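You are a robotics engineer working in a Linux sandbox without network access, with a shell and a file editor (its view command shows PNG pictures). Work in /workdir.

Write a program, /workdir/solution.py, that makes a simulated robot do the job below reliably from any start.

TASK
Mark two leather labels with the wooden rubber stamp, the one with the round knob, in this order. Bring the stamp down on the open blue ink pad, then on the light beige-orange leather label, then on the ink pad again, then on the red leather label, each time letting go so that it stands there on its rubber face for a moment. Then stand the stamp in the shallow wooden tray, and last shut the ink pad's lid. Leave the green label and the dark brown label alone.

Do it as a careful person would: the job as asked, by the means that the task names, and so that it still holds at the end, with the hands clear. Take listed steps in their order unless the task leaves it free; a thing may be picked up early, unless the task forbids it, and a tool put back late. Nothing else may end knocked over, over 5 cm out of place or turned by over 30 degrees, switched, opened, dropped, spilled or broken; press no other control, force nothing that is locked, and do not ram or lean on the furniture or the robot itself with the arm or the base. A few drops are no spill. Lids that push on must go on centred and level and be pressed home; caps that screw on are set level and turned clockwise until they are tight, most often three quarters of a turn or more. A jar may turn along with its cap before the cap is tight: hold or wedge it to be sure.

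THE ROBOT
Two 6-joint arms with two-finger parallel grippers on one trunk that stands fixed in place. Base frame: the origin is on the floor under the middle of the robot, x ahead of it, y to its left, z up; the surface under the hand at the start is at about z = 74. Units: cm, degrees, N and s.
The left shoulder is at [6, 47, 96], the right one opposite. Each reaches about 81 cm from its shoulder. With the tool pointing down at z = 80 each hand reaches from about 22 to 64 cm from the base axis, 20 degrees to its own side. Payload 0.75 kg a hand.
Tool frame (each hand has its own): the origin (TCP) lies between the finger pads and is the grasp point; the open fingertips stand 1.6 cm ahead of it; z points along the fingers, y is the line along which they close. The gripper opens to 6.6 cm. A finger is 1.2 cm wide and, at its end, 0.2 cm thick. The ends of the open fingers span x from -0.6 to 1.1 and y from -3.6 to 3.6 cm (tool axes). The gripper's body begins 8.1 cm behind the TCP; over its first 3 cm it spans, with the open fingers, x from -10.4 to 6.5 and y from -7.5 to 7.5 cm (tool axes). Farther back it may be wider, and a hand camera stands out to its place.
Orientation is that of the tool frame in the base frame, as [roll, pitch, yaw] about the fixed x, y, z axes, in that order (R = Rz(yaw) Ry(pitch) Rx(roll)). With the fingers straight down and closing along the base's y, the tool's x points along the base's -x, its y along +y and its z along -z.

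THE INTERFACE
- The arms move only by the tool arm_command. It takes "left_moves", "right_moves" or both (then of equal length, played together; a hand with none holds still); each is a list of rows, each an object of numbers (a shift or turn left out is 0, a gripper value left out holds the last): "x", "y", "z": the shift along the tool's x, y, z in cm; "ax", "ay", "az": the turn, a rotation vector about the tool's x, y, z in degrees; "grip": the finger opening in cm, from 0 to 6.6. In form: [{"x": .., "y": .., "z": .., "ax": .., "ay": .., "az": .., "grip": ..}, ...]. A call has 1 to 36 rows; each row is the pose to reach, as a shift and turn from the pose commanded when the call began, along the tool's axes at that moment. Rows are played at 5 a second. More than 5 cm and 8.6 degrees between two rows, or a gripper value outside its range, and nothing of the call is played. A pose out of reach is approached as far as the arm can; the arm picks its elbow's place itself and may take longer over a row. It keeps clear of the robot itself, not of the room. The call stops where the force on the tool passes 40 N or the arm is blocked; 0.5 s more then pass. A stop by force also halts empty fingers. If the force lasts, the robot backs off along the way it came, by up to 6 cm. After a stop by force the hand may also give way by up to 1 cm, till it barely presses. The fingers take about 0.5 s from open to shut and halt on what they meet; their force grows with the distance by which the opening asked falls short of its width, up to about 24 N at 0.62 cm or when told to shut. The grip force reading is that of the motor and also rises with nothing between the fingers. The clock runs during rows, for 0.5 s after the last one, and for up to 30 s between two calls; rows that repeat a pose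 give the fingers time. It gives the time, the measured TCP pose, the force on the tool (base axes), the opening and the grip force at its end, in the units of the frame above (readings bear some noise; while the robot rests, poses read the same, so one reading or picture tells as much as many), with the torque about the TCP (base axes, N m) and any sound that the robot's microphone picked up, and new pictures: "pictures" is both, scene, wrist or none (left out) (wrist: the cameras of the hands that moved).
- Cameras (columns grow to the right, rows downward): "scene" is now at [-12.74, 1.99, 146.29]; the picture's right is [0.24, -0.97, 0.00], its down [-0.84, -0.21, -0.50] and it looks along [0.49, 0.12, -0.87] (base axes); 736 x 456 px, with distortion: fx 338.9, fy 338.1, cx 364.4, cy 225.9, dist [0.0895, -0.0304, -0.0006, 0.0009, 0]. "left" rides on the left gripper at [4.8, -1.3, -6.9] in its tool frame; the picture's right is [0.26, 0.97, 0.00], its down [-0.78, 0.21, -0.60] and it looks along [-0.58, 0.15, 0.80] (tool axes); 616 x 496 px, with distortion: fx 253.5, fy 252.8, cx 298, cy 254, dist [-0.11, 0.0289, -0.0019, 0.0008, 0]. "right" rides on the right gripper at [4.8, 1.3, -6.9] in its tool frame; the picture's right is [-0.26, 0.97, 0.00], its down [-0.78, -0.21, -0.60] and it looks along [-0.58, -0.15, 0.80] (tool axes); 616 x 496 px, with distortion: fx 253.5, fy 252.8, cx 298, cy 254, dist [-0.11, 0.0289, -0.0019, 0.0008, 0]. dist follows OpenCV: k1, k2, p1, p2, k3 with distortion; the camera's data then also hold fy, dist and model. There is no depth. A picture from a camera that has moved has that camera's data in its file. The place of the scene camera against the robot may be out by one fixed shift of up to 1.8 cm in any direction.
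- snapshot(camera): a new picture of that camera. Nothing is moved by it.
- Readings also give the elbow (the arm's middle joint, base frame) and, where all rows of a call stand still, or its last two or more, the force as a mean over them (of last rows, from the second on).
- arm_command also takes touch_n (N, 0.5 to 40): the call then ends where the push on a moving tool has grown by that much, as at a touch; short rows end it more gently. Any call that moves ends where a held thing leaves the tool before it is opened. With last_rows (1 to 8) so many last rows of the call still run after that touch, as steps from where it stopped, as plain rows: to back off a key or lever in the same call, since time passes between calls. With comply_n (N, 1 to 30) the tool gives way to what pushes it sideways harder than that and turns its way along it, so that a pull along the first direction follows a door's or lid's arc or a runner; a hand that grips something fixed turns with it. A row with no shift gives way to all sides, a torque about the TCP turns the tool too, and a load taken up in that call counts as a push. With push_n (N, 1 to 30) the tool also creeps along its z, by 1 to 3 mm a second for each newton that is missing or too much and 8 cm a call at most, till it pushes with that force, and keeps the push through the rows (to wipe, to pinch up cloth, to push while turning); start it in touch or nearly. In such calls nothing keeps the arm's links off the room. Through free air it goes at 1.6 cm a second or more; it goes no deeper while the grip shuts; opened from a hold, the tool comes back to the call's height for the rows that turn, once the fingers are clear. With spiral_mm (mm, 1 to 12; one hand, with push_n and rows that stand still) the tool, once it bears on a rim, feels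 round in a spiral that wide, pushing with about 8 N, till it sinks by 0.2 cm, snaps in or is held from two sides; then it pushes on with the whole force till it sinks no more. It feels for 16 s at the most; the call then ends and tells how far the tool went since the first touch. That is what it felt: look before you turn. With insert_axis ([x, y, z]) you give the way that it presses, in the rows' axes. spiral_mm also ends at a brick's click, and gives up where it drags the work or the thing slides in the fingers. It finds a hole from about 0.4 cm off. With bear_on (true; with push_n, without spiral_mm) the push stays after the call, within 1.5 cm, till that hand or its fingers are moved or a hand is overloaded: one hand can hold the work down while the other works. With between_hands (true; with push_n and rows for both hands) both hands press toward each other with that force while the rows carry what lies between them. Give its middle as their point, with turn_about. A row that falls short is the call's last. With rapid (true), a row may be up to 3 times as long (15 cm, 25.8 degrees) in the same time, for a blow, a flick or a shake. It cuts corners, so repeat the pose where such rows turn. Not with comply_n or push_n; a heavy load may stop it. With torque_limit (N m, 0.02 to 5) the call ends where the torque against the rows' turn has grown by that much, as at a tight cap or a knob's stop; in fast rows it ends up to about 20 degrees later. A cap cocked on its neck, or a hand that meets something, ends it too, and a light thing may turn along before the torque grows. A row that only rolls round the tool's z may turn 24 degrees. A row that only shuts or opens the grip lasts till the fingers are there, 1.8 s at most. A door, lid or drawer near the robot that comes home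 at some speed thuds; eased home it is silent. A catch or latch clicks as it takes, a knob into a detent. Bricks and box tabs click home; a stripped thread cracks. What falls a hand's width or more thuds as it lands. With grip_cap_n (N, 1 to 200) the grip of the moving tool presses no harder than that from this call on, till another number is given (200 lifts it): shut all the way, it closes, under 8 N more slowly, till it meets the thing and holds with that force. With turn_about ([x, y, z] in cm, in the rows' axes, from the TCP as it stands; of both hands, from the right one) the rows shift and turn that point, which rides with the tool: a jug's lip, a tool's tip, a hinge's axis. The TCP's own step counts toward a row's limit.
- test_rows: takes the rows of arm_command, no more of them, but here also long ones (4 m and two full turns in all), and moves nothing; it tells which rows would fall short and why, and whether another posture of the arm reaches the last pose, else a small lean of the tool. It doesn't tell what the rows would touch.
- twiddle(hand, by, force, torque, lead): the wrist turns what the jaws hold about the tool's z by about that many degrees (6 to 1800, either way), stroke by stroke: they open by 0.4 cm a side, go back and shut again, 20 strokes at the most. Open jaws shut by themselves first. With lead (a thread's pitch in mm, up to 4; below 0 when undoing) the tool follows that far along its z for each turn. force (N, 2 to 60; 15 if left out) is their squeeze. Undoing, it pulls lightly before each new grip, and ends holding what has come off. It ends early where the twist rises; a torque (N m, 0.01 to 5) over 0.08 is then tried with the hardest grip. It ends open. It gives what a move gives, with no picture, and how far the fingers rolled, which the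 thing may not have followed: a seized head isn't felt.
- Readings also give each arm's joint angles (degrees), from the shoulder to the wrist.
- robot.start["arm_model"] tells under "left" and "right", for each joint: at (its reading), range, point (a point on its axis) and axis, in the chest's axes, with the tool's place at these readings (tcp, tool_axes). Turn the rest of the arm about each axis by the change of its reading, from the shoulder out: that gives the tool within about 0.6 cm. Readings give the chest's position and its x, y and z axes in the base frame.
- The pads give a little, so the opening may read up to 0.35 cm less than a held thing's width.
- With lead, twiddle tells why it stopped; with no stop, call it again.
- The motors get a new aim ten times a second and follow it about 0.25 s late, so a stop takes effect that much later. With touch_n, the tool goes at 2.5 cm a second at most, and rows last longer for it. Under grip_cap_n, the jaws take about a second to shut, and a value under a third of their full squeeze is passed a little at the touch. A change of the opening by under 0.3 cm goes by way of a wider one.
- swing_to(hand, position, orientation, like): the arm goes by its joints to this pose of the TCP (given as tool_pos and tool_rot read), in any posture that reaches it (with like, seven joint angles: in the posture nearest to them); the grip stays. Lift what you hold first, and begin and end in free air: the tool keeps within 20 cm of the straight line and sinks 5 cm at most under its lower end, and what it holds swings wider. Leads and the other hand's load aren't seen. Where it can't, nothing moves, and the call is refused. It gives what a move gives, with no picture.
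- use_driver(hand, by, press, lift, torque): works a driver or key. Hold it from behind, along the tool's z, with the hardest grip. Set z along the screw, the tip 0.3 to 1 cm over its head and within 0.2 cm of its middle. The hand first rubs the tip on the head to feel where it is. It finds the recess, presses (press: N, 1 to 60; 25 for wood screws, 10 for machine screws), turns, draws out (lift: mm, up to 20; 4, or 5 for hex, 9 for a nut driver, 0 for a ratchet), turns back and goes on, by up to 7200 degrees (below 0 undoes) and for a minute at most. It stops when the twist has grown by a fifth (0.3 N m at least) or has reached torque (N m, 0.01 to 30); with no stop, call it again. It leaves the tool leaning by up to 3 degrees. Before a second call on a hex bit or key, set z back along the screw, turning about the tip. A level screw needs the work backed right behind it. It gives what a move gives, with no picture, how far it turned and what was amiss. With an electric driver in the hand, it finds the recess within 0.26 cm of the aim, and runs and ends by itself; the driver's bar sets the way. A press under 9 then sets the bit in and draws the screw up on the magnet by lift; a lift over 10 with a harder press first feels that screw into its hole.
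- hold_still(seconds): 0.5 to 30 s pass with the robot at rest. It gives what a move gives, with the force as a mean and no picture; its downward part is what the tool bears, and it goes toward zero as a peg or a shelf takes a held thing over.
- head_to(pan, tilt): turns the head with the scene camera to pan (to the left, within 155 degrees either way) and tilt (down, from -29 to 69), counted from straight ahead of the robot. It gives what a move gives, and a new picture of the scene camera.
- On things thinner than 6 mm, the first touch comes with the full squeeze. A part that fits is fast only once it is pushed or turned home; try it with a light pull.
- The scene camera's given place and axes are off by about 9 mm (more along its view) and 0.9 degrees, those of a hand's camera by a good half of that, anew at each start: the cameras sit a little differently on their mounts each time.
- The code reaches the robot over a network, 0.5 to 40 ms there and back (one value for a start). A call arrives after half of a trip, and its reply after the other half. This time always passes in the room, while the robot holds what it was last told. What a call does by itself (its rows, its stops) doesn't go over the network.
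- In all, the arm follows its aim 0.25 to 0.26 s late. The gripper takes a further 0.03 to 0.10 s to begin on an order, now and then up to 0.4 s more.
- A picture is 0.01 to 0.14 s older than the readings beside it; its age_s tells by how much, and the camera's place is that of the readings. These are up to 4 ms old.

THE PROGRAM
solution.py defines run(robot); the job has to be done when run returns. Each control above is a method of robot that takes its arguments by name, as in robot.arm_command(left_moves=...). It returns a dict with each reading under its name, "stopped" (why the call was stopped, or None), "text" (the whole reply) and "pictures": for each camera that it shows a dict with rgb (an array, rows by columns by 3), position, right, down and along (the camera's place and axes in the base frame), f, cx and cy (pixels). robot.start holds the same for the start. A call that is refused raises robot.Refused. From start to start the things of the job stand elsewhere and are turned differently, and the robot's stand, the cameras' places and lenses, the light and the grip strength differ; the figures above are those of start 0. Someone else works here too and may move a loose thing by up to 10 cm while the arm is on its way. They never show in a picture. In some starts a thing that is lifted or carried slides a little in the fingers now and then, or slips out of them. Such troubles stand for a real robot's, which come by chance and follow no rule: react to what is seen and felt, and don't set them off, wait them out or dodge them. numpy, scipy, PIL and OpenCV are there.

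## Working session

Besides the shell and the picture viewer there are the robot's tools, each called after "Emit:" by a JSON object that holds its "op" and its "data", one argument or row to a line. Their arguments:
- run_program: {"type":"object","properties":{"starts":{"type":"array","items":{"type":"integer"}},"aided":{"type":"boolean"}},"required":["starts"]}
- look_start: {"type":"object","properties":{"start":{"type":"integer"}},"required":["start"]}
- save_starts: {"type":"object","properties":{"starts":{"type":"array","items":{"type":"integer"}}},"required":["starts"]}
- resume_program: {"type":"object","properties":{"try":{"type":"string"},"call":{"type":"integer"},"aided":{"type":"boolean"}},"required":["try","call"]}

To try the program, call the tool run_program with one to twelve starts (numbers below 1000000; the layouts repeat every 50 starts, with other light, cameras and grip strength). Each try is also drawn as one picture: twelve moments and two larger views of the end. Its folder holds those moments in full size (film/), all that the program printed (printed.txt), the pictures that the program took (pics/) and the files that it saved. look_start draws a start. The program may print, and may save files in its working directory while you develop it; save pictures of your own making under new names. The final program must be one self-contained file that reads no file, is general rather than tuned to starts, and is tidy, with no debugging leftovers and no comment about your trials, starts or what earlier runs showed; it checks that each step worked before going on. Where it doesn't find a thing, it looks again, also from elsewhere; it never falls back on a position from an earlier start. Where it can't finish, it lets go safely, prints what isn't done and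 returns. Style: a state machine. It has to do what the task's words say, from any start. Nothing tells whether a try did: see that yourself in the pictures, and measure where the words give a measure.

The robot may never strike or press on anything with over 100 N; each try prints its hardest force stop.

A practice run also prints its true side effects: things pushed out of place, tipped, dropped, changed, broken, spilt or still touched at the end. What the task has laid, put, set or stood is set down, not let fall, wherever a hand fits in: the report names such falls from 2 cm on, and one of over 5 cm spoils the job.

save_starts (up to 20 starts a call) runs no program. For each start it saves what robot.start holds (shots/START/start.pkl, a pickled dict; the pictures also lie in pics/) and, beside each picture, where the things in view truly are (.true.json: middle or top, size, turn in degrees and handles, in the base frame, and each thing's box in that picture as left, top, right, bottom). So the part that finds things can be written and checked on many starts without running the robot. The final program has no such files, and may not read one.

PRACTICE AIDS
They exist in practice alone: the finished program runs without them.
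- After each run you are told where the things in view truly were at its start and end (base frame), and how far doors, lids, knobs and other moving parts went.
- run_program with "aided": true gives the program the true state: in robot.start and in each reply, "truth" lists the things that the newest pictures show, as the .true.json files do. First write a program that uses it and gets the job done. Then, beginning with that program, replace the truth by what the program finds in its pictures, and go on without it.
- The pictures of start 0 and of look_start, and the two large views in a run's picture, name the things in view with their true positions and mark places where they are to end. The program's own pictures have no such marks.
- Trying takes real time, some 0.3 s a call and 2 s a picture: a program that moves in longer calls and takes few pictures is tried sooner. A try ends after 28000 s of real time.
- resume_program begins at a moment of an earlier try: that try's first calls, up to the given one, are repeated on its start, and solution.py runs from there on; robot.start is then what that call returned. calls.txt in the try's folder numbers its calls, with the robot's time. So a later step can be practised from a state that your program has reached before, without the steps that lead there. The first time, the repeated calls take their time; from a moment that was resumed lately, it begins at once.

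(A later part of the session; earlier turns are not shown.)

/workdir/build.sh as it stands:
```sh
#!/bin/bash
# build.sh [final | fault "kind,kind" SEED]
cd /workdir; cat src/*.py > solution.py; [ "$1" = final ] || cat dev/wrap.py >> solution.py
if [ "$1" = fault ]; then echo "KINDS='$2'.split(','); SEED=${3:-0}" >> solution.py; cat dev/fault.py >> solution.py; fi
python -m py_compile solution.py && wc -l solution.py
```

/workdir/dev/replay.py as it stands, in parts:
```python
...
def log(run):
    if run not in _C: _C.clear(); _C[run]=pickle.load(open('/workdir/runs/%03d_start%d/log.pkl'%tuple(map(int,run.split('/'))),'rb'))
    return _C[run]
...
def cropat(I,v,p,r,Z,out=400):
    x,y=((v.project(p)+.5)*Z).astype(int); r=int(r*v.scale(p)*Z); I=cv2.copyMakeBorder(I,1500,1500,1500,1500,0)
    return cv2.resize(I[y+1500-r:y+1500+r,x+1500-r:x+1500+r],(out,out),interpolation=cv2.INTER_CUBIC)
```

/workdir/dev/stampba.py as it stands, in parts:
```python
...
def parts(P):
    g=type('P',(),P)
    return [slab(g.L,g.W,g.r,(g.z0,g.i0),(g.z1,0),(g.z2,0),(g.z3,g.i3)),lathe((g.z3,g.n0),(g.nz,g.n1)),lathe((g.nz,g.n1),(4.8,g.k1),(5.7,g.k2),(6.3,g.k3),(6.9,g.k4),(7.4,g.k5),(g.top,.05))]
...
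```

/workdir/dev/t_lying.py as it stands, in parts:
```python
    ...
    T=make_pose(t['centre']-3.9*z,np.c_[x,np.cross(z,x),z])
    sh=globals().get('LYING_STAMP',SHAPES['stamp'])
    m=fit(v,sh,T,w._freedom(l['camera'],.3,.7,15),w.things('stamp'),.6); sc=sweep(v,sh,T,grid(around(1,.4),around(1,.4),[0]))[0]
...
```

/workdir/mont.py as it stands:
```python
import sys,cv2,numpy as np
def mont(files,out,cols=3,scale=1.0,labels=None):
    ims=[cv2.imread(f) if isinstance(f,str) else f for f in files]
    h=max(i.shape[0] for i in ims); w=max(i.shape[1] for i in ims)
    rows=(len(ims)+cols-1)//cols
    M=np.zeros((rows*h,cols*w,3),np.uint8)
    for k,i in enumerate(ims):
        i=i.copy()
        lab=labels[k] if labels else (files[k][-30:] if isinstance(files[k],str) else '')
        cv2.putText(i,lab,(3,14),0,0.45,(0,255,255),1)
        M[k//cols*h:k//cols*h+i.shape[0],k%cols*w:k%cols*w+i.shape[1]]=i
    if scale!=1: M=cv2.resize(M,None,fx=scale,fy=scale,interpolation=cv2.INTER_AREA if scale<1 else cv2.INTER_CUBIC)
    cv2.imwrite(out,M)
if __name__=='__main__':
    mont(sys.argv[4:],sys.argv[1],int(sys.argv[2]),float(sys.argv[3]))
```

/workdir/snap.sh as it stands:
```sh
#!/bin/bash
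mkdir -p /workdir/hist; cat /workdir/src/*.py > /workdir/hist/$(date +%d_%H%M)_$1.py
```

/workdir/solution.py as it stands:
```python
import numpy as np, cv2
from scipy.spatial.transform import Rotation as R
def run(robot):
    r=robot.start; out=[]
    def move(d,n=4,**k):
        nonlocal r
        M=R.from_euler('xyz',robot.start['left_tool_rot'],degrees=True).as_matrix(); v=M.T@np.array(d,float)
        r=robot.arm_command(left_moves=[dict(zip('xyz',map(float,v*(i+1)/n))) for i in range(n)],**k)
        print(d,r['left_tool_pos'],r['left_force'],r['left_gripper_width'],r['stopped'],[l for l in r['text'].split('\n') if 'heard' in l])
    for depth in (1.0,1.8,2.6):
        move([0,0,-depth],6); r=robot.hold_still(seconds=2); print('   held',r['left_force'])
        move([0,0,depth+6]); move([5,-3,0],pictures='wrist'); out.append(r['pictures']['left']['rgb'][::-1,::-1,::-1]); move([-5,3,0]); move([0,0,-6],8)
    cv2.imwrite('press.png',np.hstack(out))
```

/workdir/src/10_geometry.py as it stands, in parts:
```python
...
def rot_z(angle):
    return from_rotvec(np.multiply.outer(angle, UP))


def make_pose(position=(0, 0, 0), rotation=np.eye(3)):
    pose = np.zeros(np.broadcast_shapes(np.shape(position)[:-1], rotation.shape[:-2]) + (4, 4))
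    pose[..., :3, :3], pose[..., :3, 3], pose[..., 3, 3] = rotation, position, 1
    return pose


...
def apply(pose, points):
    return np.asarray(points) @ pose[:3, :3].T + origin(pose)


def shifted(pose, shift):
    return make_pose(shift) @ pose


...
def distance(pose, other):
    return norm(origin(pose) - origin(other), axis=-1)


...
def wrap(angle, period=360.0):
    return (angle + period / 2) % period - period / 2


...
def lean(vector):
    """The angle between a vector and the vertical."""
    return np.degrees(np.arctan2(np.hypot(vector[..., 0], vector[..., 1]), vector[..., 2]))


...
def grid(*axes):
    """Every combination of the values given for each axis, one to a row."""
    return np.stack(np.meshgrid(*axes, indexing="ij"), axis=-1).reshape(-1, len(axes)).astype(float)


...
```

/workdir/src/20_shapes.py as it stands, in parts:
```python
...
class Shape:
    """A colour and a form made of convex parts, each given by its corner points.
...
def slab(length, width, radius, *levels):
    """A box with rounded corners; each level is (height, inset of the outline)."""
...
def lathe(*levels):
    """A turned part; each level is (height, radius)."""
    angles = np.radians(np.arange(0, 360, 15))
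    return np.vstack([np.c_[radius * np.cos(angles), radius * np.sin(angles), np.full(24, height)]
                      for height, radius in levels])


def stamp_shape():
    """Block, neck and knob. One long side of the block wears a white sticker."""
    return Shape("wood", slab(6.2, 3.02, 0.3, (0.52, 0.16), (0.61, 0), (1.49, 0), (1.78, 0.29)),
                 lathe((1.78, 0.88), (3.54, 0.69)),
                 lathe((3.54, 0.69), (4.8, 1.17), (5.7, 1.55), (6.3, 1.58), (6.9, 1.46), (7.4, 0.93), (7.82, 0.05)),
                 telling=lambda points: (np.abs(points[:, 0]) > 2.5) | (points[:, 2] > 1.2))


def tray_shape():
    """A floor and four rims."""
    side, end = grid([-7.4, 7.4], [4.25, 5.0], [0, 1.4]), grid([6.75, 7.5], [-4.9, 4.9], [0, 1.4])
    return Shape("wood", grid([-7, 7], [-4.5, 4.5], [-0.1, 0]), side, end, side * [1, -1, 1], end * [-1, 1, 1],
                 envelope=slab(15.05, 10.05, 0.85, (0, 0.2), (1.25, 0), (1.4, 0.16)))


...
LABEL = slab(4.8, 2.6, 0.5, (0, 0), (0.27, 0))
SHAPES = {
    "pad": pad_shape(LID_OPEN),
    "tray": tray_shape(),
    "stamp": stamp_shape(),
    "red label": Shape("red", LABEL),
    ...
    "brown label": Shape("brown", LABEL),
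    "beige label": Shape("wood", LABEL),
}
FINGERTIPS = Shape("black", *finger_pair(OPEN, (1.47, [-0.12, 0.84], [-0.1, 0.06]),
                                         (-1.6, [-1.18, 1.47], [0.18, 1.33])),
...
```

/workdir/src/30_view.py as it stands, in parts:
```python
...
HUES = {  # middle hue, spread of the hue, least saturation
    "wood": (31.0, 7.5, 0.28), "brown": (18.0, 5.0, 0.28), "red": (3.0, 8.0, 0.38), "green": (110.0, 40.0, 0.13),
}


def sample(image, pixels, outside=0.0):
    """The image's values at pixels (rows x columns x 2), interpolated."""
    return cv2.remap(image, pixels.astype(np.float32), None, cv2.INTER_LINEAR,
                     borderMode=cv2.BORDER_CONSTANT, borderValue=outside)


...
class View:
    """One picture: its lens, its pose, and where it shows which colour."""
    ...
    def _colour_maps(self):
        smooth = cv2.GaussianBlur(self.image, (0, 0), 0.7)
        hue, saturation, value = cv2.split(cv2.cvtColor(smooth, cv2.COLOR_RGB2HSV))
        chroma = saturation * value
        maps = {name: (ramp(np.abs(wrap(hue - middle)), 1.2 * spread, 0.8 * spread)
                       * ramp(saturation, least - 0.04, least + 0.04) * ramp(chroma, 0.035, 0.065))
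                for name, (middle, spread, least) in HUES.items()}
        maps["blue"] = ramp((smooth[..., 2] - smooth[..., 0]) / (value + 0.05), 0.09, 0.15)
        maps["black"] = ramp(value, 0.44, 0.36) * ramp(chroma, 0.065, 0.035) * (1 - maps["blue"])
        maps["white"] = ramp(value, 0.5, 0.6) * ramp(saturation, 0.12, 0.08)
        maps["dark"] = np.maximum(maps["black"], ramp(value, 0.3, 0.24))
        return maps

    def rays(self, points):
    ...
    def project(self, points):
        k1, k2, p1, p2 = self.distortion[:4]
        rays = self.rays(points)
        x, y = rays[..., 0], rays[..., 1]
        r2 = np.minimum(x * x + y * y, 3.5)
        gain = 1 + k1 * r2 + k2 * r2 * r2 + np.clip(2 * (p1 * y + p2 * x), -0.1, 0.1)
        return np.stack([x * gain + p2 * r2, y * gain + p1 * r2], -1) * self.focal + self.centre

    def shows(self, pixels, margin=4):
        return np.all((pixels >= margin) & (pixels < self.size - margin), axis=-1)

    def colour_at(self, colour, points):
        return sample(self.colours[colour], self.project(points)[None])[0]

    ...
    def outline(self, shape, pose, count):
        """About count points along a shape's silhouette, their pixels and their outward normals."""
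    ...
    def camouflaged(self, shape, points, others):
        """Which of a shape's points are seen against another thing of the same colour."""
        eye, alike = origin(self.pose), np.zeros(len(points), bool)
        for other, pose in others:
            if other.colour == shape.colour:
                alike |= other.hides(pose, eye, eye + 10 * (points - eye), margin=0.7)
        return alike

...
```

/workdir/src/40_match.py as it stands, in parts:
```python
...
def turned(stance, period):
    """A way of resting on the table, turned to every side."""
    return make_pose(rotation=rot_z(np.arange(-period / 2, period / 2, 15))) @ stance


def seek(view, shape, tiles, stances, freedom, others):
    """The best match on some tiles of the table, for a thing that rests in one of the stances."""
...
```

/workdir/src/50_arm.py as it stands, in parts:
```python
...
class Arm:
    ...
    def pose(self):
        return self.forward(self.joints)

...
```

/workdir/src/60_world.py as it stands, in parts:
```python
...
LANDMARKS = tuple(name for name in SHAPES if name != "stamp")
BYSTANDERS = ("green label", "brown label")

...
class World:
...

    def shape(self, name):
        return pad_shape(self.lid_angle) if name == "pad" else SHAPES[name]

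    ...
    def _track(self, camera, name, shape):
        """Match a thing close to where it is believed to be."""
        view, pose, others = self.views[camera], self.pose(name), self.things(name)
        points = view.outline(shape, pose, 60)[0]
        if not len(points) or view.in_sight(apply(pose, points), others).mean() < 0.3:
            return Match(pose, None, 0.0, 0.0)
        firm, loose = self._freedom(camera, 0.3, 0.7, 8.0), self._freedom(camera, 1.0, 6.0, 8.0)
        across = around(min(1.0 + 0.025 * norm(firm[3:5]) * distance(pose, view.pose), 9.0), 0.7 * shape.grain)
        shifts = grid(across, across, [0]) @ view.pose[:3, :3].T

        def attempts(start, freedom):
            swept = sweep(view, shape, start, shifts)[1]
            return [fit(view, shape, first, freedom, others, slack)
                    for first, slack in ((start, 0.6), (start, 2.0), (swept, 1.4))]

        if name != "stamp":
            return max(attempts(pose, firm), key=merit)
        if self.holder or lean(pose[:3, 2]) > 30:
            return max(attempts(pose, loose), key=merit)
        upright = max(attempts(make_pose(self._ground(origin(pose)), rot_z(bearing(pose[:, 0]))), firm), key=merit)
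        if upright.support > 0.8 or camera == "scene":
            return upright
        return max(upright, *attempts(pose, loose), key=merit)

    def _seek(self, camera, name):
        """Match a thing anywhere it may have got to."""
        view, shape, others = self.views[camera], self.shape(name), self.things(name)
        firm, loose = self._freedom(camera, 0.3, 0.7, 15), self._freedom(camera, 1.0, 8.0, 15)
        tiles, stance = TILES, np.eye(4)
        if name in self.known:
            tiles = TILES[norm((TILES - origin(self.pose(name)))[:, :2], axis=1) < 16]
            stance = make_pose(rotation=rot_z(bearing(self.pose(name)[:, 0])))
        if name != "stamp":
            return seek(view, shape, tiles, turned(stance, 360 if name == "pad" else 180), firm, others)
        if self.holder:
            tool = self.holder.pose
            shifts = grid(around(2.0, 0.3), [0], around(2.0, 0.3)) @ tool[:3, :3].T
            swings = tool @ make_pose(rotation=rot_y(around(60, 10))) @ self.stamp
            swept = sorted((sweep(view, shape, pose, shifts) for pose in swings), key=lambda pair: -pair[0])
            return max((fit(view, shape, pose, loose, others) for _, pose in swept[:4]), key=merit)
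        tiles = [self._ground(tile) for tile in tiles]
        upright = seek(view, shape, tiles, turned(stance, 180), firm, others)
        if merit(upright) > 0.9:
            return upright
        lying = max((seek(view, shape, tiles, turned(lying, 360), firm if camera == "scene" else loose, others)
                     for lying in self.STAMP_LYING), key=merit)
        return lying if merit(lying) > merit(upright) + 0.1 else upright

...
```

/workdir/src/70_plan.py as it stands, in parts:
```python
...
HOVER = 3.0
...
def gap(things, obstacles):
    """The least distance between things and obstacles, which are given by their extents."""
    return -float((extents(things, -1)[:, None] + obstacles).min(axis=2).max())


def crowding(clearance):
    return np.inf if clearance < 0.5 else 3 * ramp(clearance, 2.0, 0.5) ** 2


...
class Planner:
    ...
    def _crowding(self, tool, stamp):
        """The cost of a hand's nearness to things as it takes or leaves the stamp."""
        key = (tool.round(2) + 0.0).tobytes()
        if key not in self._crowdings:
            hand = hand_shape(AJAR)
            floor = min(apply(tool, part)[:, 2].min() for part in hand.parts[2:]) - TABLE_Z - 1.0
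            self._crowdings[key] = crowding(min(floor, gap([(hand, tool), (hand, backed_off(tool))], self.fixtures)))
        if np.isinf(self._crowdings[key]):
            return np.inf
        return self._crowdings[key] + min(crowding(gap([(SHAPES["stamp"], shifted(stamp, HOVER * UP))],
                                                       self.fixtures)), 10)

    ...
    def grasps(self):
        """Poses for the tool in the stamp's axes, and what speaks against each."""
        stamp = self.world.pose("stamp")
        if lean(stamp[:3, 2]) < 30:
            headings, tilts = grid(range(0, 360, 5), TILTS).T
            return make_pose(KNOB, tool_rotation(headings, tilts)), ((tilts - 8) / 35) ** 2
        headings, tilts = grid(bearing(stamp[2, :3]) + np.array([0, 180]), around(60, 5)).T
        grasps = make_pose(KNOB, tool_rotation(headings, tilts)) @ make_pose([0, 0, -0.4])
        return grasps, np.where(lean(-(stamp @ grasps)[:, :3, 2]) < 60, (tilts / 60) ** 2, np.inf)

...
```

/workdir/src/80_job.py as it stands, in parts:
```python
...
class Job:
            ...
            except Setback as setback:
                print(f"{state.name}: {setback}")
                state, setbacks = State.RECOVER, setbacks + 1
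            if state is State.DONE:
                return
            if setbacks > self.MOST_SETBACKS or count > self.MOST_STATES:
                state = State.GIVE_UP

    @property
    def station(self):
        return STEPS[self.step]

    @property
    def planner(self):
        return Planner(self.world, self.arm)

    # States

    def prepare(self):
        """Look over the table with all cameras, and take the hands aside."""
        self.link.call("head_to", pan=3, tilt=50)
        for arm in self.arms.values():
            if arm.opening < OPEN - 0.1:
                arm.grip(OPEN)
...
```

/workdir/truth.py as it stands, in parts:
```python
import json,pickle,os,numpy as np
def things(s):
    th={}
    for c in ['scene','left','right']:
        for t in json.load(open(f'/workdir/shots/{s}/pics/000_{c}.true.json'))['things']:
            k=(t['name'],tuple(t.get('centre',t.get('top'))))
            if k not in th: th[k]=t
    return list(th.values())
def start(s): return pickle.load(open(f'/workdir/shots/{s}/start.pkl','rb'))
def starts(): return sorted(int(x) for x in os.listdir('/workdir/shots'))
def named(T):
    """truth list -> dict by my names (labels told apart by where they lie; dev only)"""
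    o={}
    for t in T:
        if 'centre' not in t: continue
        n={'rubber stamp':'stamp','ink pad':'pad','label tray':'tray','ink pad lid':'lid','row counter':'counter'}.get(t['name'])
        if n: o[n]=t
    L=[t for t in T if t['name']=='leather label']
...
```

Emit:
{"op": "resume_program", "data": {
  "try": "014_start103",
  "call": 58
}}

```text
start 103: the program ran to its end; ended at 99 s after 18 calls; force stops 0; side effects: stamp is still touched; stamp does not stay where it was left; picture: runs/015_start103/film.png
truly, at the start (base frame, cm): rubber stamp middle [42.9, -6.5, 77.9], turned -30.0 degrees; ink pad middle [44.2, 13.9, 74.6], turned 80.0 degrees; leather label middle [54.0, 34.7, 74.2], turned -58.0 degrees; leather label middle [54.0, 8.1, 74.2], turned -73.0 degrees; label tray top [35.8, 30.4, 74.5], turned 40.0 degrees; ink pad lid middle [38.6, 14.9, 78.7], turned to 115.0 degrees (shut 0.0, open 115.0); label tray middle [35.8, 30.4, 74.7], turned 40.0 degrees; leather label middle [36.0, 13.0, 74.2], turned -90.0 degrees; leather label middle [52.0, 43.0, 74.2], turned -90.0 degrees; row counter plus key middle [60.6, 33.3, 76.0], slid to -0.0 (shut 0.0, open 0.2); row counter clear key middle [60.6, 30.3, 76.0], slid to -0.0 (shut 0.0, open 0.2); row counter middle [62.5, 32.0, 74.9], turned -90.0 degrees; pale yarn ball middle [64.0, 47.8, 78.0], turned -90.0 degrees; mobile phone middle [64.5, 19.5, 74.4], turned -73.0 degrees; care card middle [61.5, 5.0, 74.0], turned -103.0 degrees
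truly, at the end (base frame, cm): rubber stamp middle [54.6, 34.3, 79.5], turned -58.0 degrees; ink pad middle [44.2, 13.9, 74.6], turned 80.0 degrees; leather label middle [53.8, 34.8, 74.2], turned -58.0 degrees; leather label middle [54.0, 8.1, 74.2], turned -73.0 degrees; label tray top [35.8, 30.4, 74.5], turned 40.0 degrees; ink pad lid middle [38.6, 14.9, 78.7], turned to 115.0 degrees (shut 0.0, open 115.0); row counter plus key middle [60.6, 33.3, 76.0], slid to -0.0 (shut 0.0, open 0.2); row counter clear key middle [60.6, 30.3, 76.0], slid to -0.0 (shut 0.0, open 0.2); row counter middle [62.5, 32.0, 74.9], turned -90.0 degrees; leather label middle [52.0, 43.0, 74.2], turned -90.0 degrees; pale yarn ball middle [64.0, 47.8, 78.0], turned -90.0 degrees; mobile phone middle [64.5, 19.5, 74.4], turned -73.0 degrees; label tray middle [35.8, 30.4, 74.7], turned 40.0 degrees; pale yarn ball middle [73.4, 45.0, 78.0], turned -90.0 degrees; crochet hook middle [79.5, 32.0, 82.4], turned 136.0 degrees; mottled yarn ball middle [66.4, 56.6, 78.3], turned -90.0 degrees
truly, parts that move: ink pad lid turns from 0 (shut) to 115 (open) degrees: 115 at the start, 115 to 115 on the way, 115 at the end; row counter plus key slides from 0 (shut) to 2 (open) mm: -0 at the start, -0 to -0 on the way, -0 at the end; row counter clear key slides from 0 (shut) to 2 (open) mm: -0 at the start, -0 to -0 on the way, -0 at the end
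[0, 0, -1.0] [54.37, 34.73, 80.32] [-2.9, 0.5, 5.3] 2.74 None []
   held [-2.7, 1.3, 6.2]
[0, 0, 7.0] [53.66, 34.92, 84.93] [-3.1, 0.7, -9.9] 2.74 None []
[5, -3, 0] [59.04, 32.0, 87.09] [-21.7, 7.3, -1.7] 2.74 None []
[-5, 3, 0] [54.12, 34.66, 85.55] [20.8, -5.6, -3.5] 2.74 None []
[0, 0, -6] [54.52, 34.54, 81.46] [3.1, -0.7, 6.0] 2.74 None []
[0, 0, -1.8] [54.74, 34.49, 80.24] [-1.7, 0.0, 11.8] 2.74 None []
   held [-0.3, 0.2, 12.5]
[0, 0, 7.8] [53.63, 34.88, 84.9] [-2.4, -0.3, -8.9] 2.74 None []
[5, -3, 0] [59.0, 32.02, 87.05] [-21.7, 7.4, -2.0] 2.74 None []
[-5, 3, 0] [54.09, 34.7, 85.47] [20.4, -6.4, -3.7] 2.74 None []
[0, 0, -6] [54.56, 34.52, 81.45] [4.4, -2.6, 5.8] 2.74 None []
[0, 0, -2.6] [55.04, 34.44, 80.2] [-2.5, 0.1, 19.0] 2.74 None []
   held [-3.0, 1.2, 21.2]
[0, 0, 8.6] [53.72, 34.83, 85.02] [-3.3, 0.6, -9.5] 2.73 None []
[5, -3, 0] [59.03, 31.96, 87.04] [-22.5, 7.4, -2.8] 2.73 None []
[-5, 3, 0] [54.14, 34.68, 85.48] [20.4, -5.9, -3.5] 2.73 None []
[0, 0, -6] [54.56, 34.56, 81.46] [4.7, -2.4, 5.5] 2.73 None []
```

```bash
cd /workdir && ./build.sh && d=$(ls -dt runs/* | head -1) && echo $d && cp $d/press.png view/press.png
```

```text
1616 solution.py
runs/015_start103
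```

View /workdir/view/press.png

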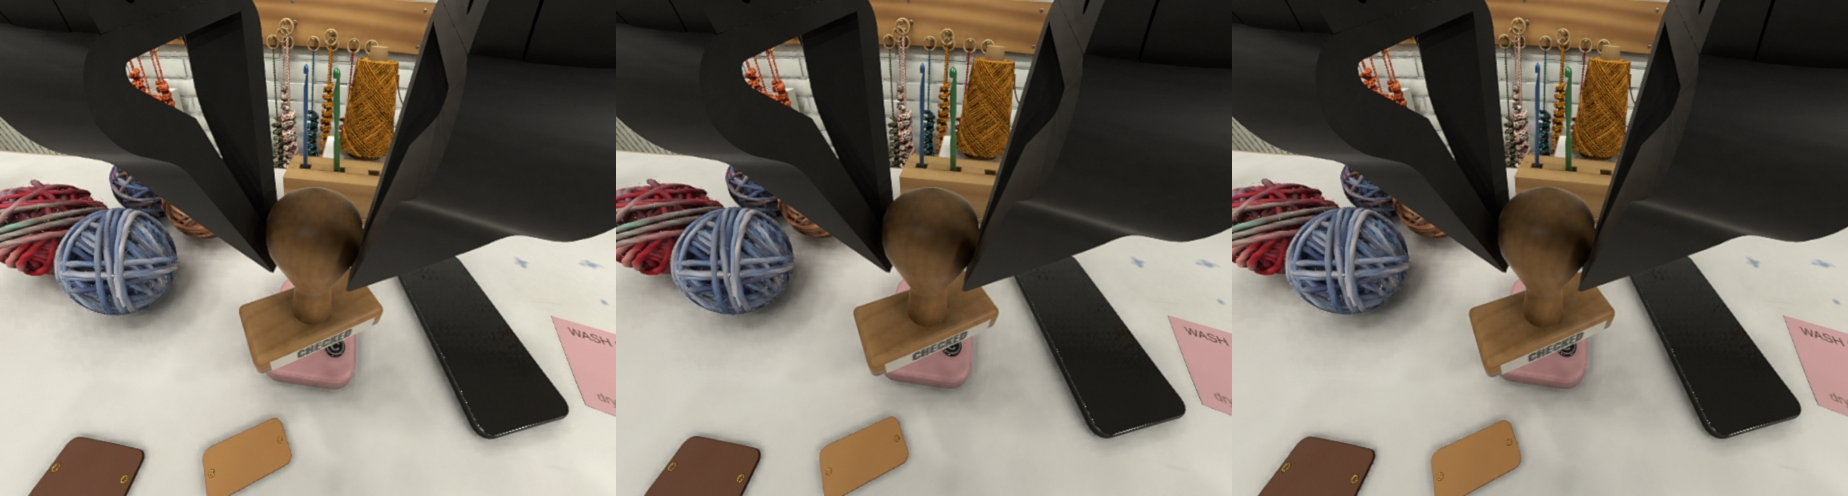

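```bash
cd /workdir && export OMP_NUM_THREADS=1 OPENBLAS_NUM_THREADS=1 && cat dev/load.py dev/t_world.py dev/t_false.py; cat > dev/t_counter.py <<'E'
exec(open('/workdir/dev/replay.py').read())
out=[];H=[]
sh=Shape("red", slab(6.4,8.4,1.4,(0,0.2),(0.3,0),(1.5,0),(1.9,0.3)))
for run in ('14/104','14/110','14/103','12/19','12/68','11/17'):
    L=log(run)['looks']; t=[t for k in L for t in k['truth'] if t['name']=='row counter'][0]; P=make_pose([*t['centre'][:2],74],rot_z(t['yaw'])); c=[]
    for i,l in enumerate(L):
        if i>4 and l['camera']!='scene' and distance(l['pose'],P)<35:
            v=View(dict(l['picture'],rgb=cv2.imdecode(l['picture']['rgb'],1))); v.pose=l['pose']; pts=apply(P,sh.parts[0])
            if v.shows(v.project(pts)).all() and v.colour_at('dark',pts).max()<.3 and v.colour_at('wood',pts).max()<.3: c.append((distance(v.pose,P),i,v))
    c.sort(key=lambda x:x[0])
    for _,i,v in (c[0],c[-1]) if c else ():
        px=v.project(apply(P,[[2.7,0,1.8],[-2.7,0,1.8],[0,3.8,1.8],[0,-3.8,1.8],[3.2,0,.7],[-3.2,0,.7],[0,4.2,.7],[0,-4.2,.7]]))
        h=cv2.cvtColor(sample(v.image,px[None]),cv2.COLOR_RGB2HSV)[0]; print(run,i,wrap(h[:,0]).round(),h[:,1].round(2))
        Z=3; I=cv2.resize(np.clip(v.image[...,::-1]*220,0,255).astype(np.uint8),None,fx=Z,fy=Z,interpolation=cv2.INTER_CUBIC)
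        for q in v.outline(sh,P,120)[1]: cv2.circle(I,tuple(np.round((q+.5)*Z).astype(int)),1,(0,255,0),-1)
        out.append(cropat(I,v,np.array(t['centre']),7,Z,330))
out+=[out[0]*0]*12
cv2.imwrite('/workdir/view/counter.png',np.vstack([np.hstack(out[k:k+4]) for k in (0,4)]))
E
python dev/t_counter.py
```

```text
import sys,pickle,json,os,glob,time
sys.path.insert(0,'/workdir')
for _f in sorted(glob.glob('/workdir/src/*.py')): exec(compile(open(_f).read(),_f,'exec'))
import truth
from mont import mont
np.set_printoptions(precision=2,suppress=True,linewidth=200)
def tpose(t): return make_pose([*t['centre'][:2],t['foot_top_z'][0]],rot_z(t['yaw']))
def tnamed(T): return {(k+' label' if k in('red','green','brown','beige') else k):v for k,v in truth.named(T).items()}
def draw(v,items,Z=2):
    I=cv2.resize(np.clip(v.image[...,::-1]*220,0,255).astype(np.uint8),None,fx=Z,fy=Z,interpolation=cv2.INTER_CUBIC)
    for sh,p in items:
        for q in v.outline(sh,p,200)[1]:
            if np.abs(q).max()<5000: cv2.circle(I,tuple(((q+.5)*Z).astype(int)),0,(0,255,0),-1)
    return I
exec(open('/workdir/dev/load.py').read())
class Fake:
    Refused=KeyError
    def __init__(s,d): s.start=d
    def snapshot(s,camera): return {'pictures':{camera:s.start['pictures'][camera]}}
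def make(s):
    j=Job(Fake(truth.start(s))); w=j.world; seen=[]
    for c in CAMERAS: seen.append(''.join(n[:2] for n in sorted(w.look(c,set(SHAPES)-w.known))))
    return j,seen
if __name__=='__main__':
  for s in map(int,sys.argv[1:]) if sys.argv[1:] else truth.starts():
    t0=time.time(); j,seen=make(s); w=j.world; N=tnamed(truth.things(s)); line=f'{s:2d} {seen}'.ljust(52)
    for k in SHAPES:
        if k in w.known and k in N:
            df=difference(w.pose(k),tpose(N[k])); line+=f' {k[:2]} {norm(df[:3]):.1f},{wrap(df[5],180):2.0f}'
        else: line+=f' {k[:2]} {"?" if k in w.known else "-"}     '
    print(line,*[w.filter.value(h)[:3].round(1) for h in SIDES],f'{time.time()-t0:.1f}s',flush=True)
    mont([draw(w.views[c],w.things(),1) for c in CAMERAS],f'view/w{s}.png',3,1,CAMERAS)
__name__='x'; exec(open('/workdir/dev/t_world.py').read())
ALL=TILES.copy()
for s in truth.starts()[int(sys.argv[1])::2]:
    TILES=ALL; j,seen=make(s); w=j.world; line=''
    for c in CAMERAS:
        for k in ('pad','tray','stamp','red label','beige label'):
            p=origin(w.pose(k)); TILES=ALL[norm((ALL-p)[:,:2],axis=1)>10]
            w.known.discard(k); m=w._seek(c,k); w.known.add(k)
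            if m.visible>.55 and merit(m)>.68 and norm(origin(m.pose)-p)>8: line+=f' | {c} {k[:3]} v{m.visible:.2f} m{merit(m):.2f} {origin(m.pose).round()} {lean(m.pose[:3,2]):.0f}'+('*'*3 if is_plain(m) else '')
    if line: print(s,line,flush=True)
14/104 40 [ -8.  -6.   3.  -6.  -7.  -1.  32. -17.] [0.24 0.22 0.12 0.25 0.23 0.06 0.07 0.01]
14/104 27 [ -9.  -7.  18.  -2.  -8.  -7.  78. -25.] [0.24 0.22 0.07 0.21 0.24 0.04 0.06 0.01]
14/110 24 [ -8.  -8. -11.  -9.  -8.  -8.  -4.  -4.] [0.23 0.22 0.06 0.23 0.16 0.22 0.1  0.22]
14/110 22 [-10. -10. -11.  -9.  -6. -11.  -2.  -4.] [0.23 0.23 0.07 0.22 0.17 0.22 0.12 0.24]
14/103 34 [ -9.  -6.  14.  -6.  -5.  -8. 105.  -1.] [0.23 0.13 0.08 0.23 0.23 0.23 0.08 0.09]
14/103 52 [-9. -6. 25. -9. -9.  9.  3. -1.] [0.21 0.23 0.09 0.23 0.23 0.03 0.11 0.19]
12/19 39 [22. 20. 39. -5. -3. 23. 32. -4.] [0.19 0.01 0.13 0.23 0.25 0.04 0.23 0.28]
12/19 38 [17.  4. 50. -8. -6. 23. 40.  0.] [0.18 0.01 0.1  0.24 0.24 0.04 0.15 0.26]
12/68 17 [ -9.  -5.  -4.  -9.  -3.  12. 129.  -1.] [0.24 0.24 0.15 0.24 0.13 0.03 0.07 0.25]
12/68 25 [ -8.  -7.  -6.  -9.  -6.  -7. 114.  -4.] [0.23 0.07 0.12 0.22 0.23 0.14 0.09 0.24]
```

View /workdir/view/counter.png

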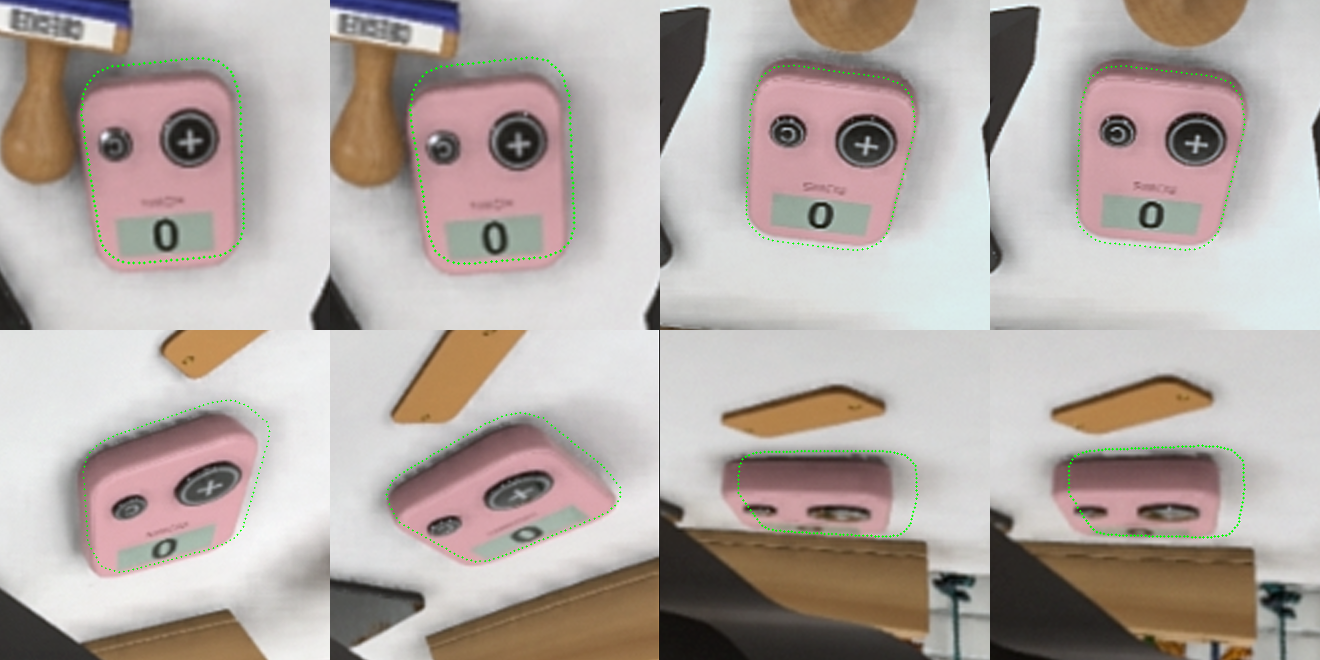

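```bash
cd /workdir && export OMP_NUM_THREADS=1 OPENBLAS_NUM_THREADS=1 && ./snap.sh prefault && cat rr.sh dev/rerun.py 2>/dev/null; ls dev; python - <<'E'
from dev.ed import *
sub('30','''    "wood": (31.0, 7.5, 0.28), "brown": (18.0, 5.0, 0.28), "red": (3.0, 8.0, 0.38), "green": (110.0, 40.0, 0.13),
''','''    "wood": (31.0, 7.5, 0.28), "brown": (18.0, 5.0, 0.28), "red": (3.0, 8.0, 0.38),
    "green": (110.0, 40.0, 0.13), "pink": (-6.0, 10.0, 0.14),
''')
cut('20','def stamp_shape():','def tray_shape','''def stamp_shape(telling):
    """Block, neck and knob."""
    return Shape("wood", slab(6.2, 3.02, 0.3, (0.52, 0.16), (0.61, 0), (1.49, 0), (1.78, 0.29)),
                 lathe((1.78, 0.88), (3.54, 0.69)),
                 lathe((3.54, 0.69), (4.8, 1.17), (5.7, 1.55), (6.3, 1.58), (6.9, 1.46), (7.4, 0.93), (7.82, 0.05)),
                 telling=telling)


''')
sub('20','''SHAPES = {
''','''# One long side of the stamp's block wears a white sticker, and a fallen stamp shows its rubber too.
STAMP = stamp_shape(lambda points: points[:, 2] > np.where(np.abs(points[:, 0]) > 2.5, 0.0, 1.2))
FALLEN_STAMP = stamp_shape(lambda points: points[:, 2] > np.where(np.abs(points[:, 0]) > 2.5, 1.2, 2.0))
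STAMP_FOOT = Shape("wood", grid([-3.1, 3.1], [-1.6, 1.6], [0, 1.8]))
SHAPES = {
''')
sub('20','"stamp": stamp_shape(),','"stamp": STAMP,')
sub('20','''    "beige label": Shape("wood", LABEL),
''','''    "beige label": Shape("wood", LABEL),
    "row counter": Shape("pink", slab(8.4, 6.4, 1.4, (0.1, 0.1), (0.3, 0), (1.5, 0), (1.9, 0.3))),
''')
sub('60','BYSTANDERS = ("green label", "brown label")','BYSTANDERS = ("green label", "brown label", "row counter")')
sub('60','''    def shape(self, name):
''','''    @property
    def stamp_fallen(self):
        return not self.holder and "stamp" in self.known and lean(self.stamp[:3, 2]) > 30

    def shape(self, name):
        if name == "stamp" and self.stamp_fallen:
            return FALLEN_STAMP
''')
sub('60','if self.holder or lean(pose[:3, 2]) > 30:','if self.holder or self.stamp_fallen:')
sub('60','upright = seek(view, shape, tiles, turned(stance, 180), firm, others)','upright = seek(view, STAMP, tiles, turned(stance, 180), firm, others)')
sub('60','''        lying = max((seek(view, shape, tiles, turned(lying, 360), firm if camera == "scene" else loose, others)
                     for lying in self.STAMP_LYING), key=merit)''','''        freedom = firm if camera == "scene" else loose
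        lying = max((seek(view, FALLEN_STAMP, tiles, turned(stance, 360), freedom, others)
                     for stance in self.STAMP_LYING), key=merit)''')
import re
s=open('src/70_plan.py').read().replace('SHAPES["stamp"]','STAMP'); open('src/70_plan.py','w').write(s)
sub('70','''        stamp = self.world.pose("stamp")
        if lean(stamp[:3, 2]) < 30:
            headings''','''        stamp = self.world.pose("stamp")
        if not self.world.stamp_fallen:
            headings''')
sub('70','''        return self._crowdings[key] + min(crowding(gap([(STAMP, shifted(stamp, HOVER * UP))],
                                                       self.fixtures)), 10)''','''        return self._crowdings[key] + min(crowding(gap([(STAMP, shifted(stamp, HOVER * UP))], self.fixtures)), 10)''')
E
sed -i "s/globals().get('LYING_STAMP',SHAPES\['stamp'\])/FALLEN_STAMP/" dev/t_lying.py; python dev/t_lying.py
```

```text
#!/bin/bash
# rr.sh runs... : replays, two at a time
export OMP_NUM_THREADS=1 OPENBLAS_NUM_THREADS=1
printf '%s\n' "$@" | xargs -P2 -n1 python /workdir/dev/rerun.py $X 2>&1 | sed -E 's/ +/ /g' | cut -c1-260
exec(open('/workdir/dev/replay.py').read())
# runs the present World over all the looks of a logged run; prints errors against the truth
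def true_poses(run):
    L=log(run)['looks']; out={}
    for l in L:
        for n,p in l['poses'].items():
            if n=='stamp': continue
            for t in l['truth'] or []:
                if t['name']=={'pad':'ink pad','tray':'label tray'}.get(n,'leather label') and 'centre' in t and norm(np.subtract(t['centre'][:2],origin(p)[:2]))<2:
                    yaw=bearing(p[:,0])+wrap(t['yaw']-bearing(p[:,0]),180); out.setdefault(n,make_pose([*t['centre'][:2],TABLE_Z],rot_z(yaw)))
    return out
_upd=Filter.update
def upd(self,names,*a):
    r=_upd(self,names,*a)
    if not r: self.rejected=getattr(self,'rejected',[])+[names[0][:3]]
    return r
Filter.update=upd
def rerun(run,upto=None):
    L=log(run)['looks']; f=Fake(L[0]); j=Job(f); w=j.world
    for i,l in enumerate(L[:upto]):
        h=j.arms.get(l['holder'])
        if h is not w.holder and w.stamp is not None: w.hand_stamp_to(h)
        f.l=l; j.link.readings=l['readings']; w.notes=''; w.last={}; w.filter.rejected=[]; w.lid_angle=min(l['before']['lid_angle'],L[min(i+1,len(L)-1)]['before']['lid_angle'])
        seen=w.look(l['camera'],l['wanted']|({'stamp'}&l['seen']))
        yield i,l,j,w,seen
if __name__=='__main__':
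  V='-v' in sys.argv
  for run in [a for a in sys.argv[1:] if '/' in a]:
    T=true_poses(run); E=[]; O=[]; t0=time.time(); miss=[]; rej=[]; tl=[]
    for i,l,j,w,seen in rerun(run):
        st=[t for t in l['truth'] or [] if t['name']=='rubber stamp']; line=f"{i} {l['camera']} {w.notes} {w.filter.rejected or ''}"
        miss+=[f'{i}{n[:2]}' for n in l['wanted']-seen if n not in BYSTANDERS]; rej+=[f'{i}{n}' for n in w.filter.rejected]
        if st and 'stamp' in seen:
            near=min((n for n in STATIONS if n in T and n in w.known),key=lambda n:distance(T[n],w.pose('stamp')))
            d=apply(w.pose('stamp'),[0,0,3.9])-st[0]['centre']-(origin(w.pose(near))-origin(T[near])); line+=f" d {d} lean {lean(w.pose('stamp')[:3,2]):.1f}/{st[0]['tilt']}"
            if l['camera']==l['holder']: tl.append(lean(w.pose('stamp')[:3,2])-st[0]['tilt'])
            if l['camera']!='scene' and distance(T[near],w.pose('stamp'))<3 and 'stamp' in l['seen']:
                E.append(d);  O.append(apply(l['poses']['stamp'],[0,0,3.9])-st[0]['centre']-(origin(l['poses'][near])-origin(T[near])))
        if V: print(line,flush=True)
    print(run,'rms',np.sqrt(np.mean(np.square(E),0)),'max',np.abs(E).max(0),'logged',np.sqrt(np.mean(np.square(O),0)),'tilt %.1f %.1f'%(np.sqrt(np.mean(np.square(tl))),np.abs(tl).max()),'unseen',*miss,'rejected',*rej,f'{time.time()-t0:.0f}s',*([w.filter.value(h)[6:].round(1) for h in SIDES] if '-e' in sys.argv else []),flush=True)
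arm1.py
base0.py
c_seek.py
ed.py
errmodel.py
fault.py
jointba.py
kin0.py
load.py
mkplaces.py
par.json
places.pkl
replay.py
rerun.py
sg_10_0.pkl
sg_10_27.pkl
sg_10_33.pkl
sg_8_13.pkl
sg_9_1.pkl
sg_9_3.pkl
sg_9_4.pkl
shapeba.py
shapefit.py
shapes_par.py
sightings.py
stampba.py
stampviews.py
t_blk.py
t_counter.py
t_dev.py
t_edge.py
t_false.py
t_gap.py
t_lying.py
t_mark.py
t_plan.py
t_relax.py
t_seek.py
t_sing.py
t_tray.py
t_true.py
t_world.py
wrap.py
14/104 19 left true: vis 0.95 sup 0.82 sweep 0.92 | got True 0.97 0.88 [ 0.2 -0.2  0.1] 2.6s
14/104 22 scene true: vis 1.00 sup 0.54 sweep 0.68 | got False 1.00 0.77 [ 0.2 -0.2  0.2] 2.2s
14/104 23 left true: vis 0.97 sup 0.83 sweep 0.90 | got True 0.97 0.83 [ 0.3 -0.1  0.1] 2.6s
14/104 25 left true: vis 0.97 sup 0.81 sweep 0.80 | got True 1.00 0.93 [ 0.2 -0.2  0.2] 2.4s
14/104 27 left true: vis 0.96 sup 0.84 sweep 0.97 | got True 0.96 0.82 [ 0.4 -0.2  0.1] 2.5s
14/104 28 right true: vis 0.57 sup 0.84 sweep 0.58 | got False 0.59 0.83 [ 0.4 -0.7  0.1] 1.4s
14/104 29 left true: vis 0.99 sup 0.86 sweep 0.88 | got True 0.99 0.86 [ 0.3 -0.3  0.1] 2.7s
14/104 30 right true: vis 1.00 sup 0.79 sweep 0.93 | got True 0.92 0.84 [-11.2  -1.1   0.1] 2.7s
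14/104 31 left true: vis 1.00 sup 0.91 sweep 0.99 | got True 1.00 0.91 [ 0.3 -0.1  0.1] 1.8s
14/104 33 left true: vis 1.00 sup 0.73 sweep 0.70 | got True 1.00 1.00 [0.1 0.2 0.3] 3.0s
14/104 35 scene true: vis 1.00 sup 0.53 sweep 0.68 | got False 1.00 0.77 [ 0.1 -0.2  0.2] 6.1s
14/104 38 left true: vis 0.97 sup 0.77 sweep 0.88 | got True 1.00 0.90 [ 0.1 -0.2  0.1] 3.9s
14/104 41 right true: vis 0.45 sup 0.84 sweep 0.45 | got False 0.64 0.78 [-4.3 -1.4  0.2] 1.2s
14/104 43 right true: vis 1.00 sup 0.82 sweep 0.93 | got True 1.00 0.82 [ 0.1 -0.4  0.2] 3.8s
14/104 44 left true: vis 0.99 sup 0.89 sweep 0.95 | got True 0.99 0.91 [ 0.2 -0.   0.2] 2.3s
14/101 7 right true: vis 0.52 sup 1.00 sweep 0.57 | got True 1.00 0.86 [ 5.2 26.1  0.2] 2.2s
14/101 9 scene true: vis 1.00 sup 0.93 sweep 0.98 | got True 1.00 0.94 [-0.   0.1  0.1] 5.9s
14/101 10 right true: vis 0.92 sup 0.99 sweep 1.00 | got True 0.92 1.00 [-0.1  0.1 -0.2] 0.4s
```

```bash
cd /workdir && export OMP_NUM_THREADS=1 OPENBLAS_NUM_THREADS=1 && python - <<'E'
from dev.ed import *
cut('20','def stamp_shape(telling):','def tray_shape','''def stamp_shape(fallen):
    """Block, neck and knob. One long side of the block wears a white sticker; a fallen stamp shows its rubber."""
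    def telling(points):
        height = points[:, 2]
        by_sticker = (0.5 < height) & (height < 1.8) if fallen else height < 1.2
        return (np.abs(points[:, 0]) > 2.5) | ~by_sticker

    return Shape("wood or rubber" if fallen else "wood",
                 slab(6.2, 3.02, 0.3, (0.0 if fallen else 0.52, 0.16), (0.61, 0), (1.49, 0), (1.78, 0.29)),
                 lathe((1.78, 0.88), (3.54, 0.69)),
                 lathe((3.54, 0.69), (4.8, 1.17), (5.7, 1.55), (6.3, 1.58), (6.9, 1.46), (7.4, 0.93), (7.82, 0.05)),
                 telling=telling)


''')
cut('20',"# One long side of the stamp's block wears a white sticker, and",'STAMP_FOOT','''STAMP, FALLEN_STAMP = stamp_shape(fallen=False), stamp_shape(fallen=True)
''')
sub('30','''        return maps
''','''        maps["wood or rubber"] = np.minimum(sum(maps[name] for name in ("wood", "brown", "red", "blue")), 1)
        return maps
''')
sub('30','if other.colour == shape.colour:','if other.colour == shape.colour or shape is FALLEN_STAMP:')
E
python dev/t_lying.py
```

```text
14/104 19 left true: vis 0.90 sup 0.94 sweep 0.94 | got True 0.90 0.95 [ 0.5 -0.4 -0.3] 3.0s
14/104 22 scene true: vis 1.00 sup 0.80 sweep 0.75 | got True 1.00 0.80 [ 0.5 -0.2  0. ] 3.4s
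14/104 23 left true: vis 0.95 sup 0.85 sweep 0.90 | got True 0.93 0.87 [ 0.5 -0.2 -0.3] 2.7s
14/104 25 left true: vis 0.93 sup 0.91 sweep 0.89 | got True 0.93 0.92 [ 0.7 -0.4 -0.3] 3.4s
14/104 27 left true: vis 0.93 sup 0.87 sweep 0.92 | got True 0.94 0.87 [ 0.5 -0.4 -0.4] 3.2s
14/104 28 right true: vis 0.57 sup 0.64 sweep 0.55 | got False 0.58 0.88 [ 0.6 -0.4 -0.2] 2.1s
14/104 29 left true: vis 0.95 sup 0.92 sweep 0.91 | got True 0.96 0.94 [ 0.5 -0.3 -0.2] 3.1s
14/104 30 right true: vis 0.96 sup 0.76 sweep 0.86 | got True 0.96 0.79 [ 0.4 -0.1 -0.1] 3.3s
14/104 31 left true: vis 0.95 sup 0.95 sweep 0.94 | got True 0.95 0.95 [ 0.4 -0.1 -0.1] 2.4s
14/104 33 left true: vis 0.95 sup 0.88 sweep 0.83 | got True 0.94 0.91 [ 0.6 -0.6 -0.3] 5.1s
14/104 35 scene true: vis 1.00 sup 0.76 sweep 0.74 | got True 1.00 0.79 [ 0.4 -0.2  0.1] 10.1s
14/104 38 left true: vis 0.93 sup 0.88 sweep 0.93 | got True 0.93 0.88 [ 0.5 -0.3 -0.3] 5.9s
14/104 41 right true: vis 0.43 sup 0.82 sweep 0.37 | got False 0.69 0.72 [-15.5 -16.3   2.1] 4.0s
14/104 43 right true: vis 0.96 sup 0.79 sweep 0.87 | got True 0.96 0.82 [ 0.4 -0.  -0.1] 7.1s
14/104 44 left true: vis 0.96 sup 0.94 sweep 0.89 | got True 0.96 0.93 [ 0.3  0.1 -0.1] 4.5s
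14/101 7 right true: vis 0.61 sup 0.98 sweep 0.61 | got True 0.61 0.99 [ 0.  -0.  -0.2] 2.9s
14/101 9 scene true: vis 1.00 sup 0.95 sweep 0.86 | got True 1.00 0.95 [0.  0.  0.1] 10.4s
14/101 10 right true: vis 0.95 sup 0.98 sweep 0.99 | got True 0.95 1.00 [-0.1  0.1 -0.3] 0.3s
```

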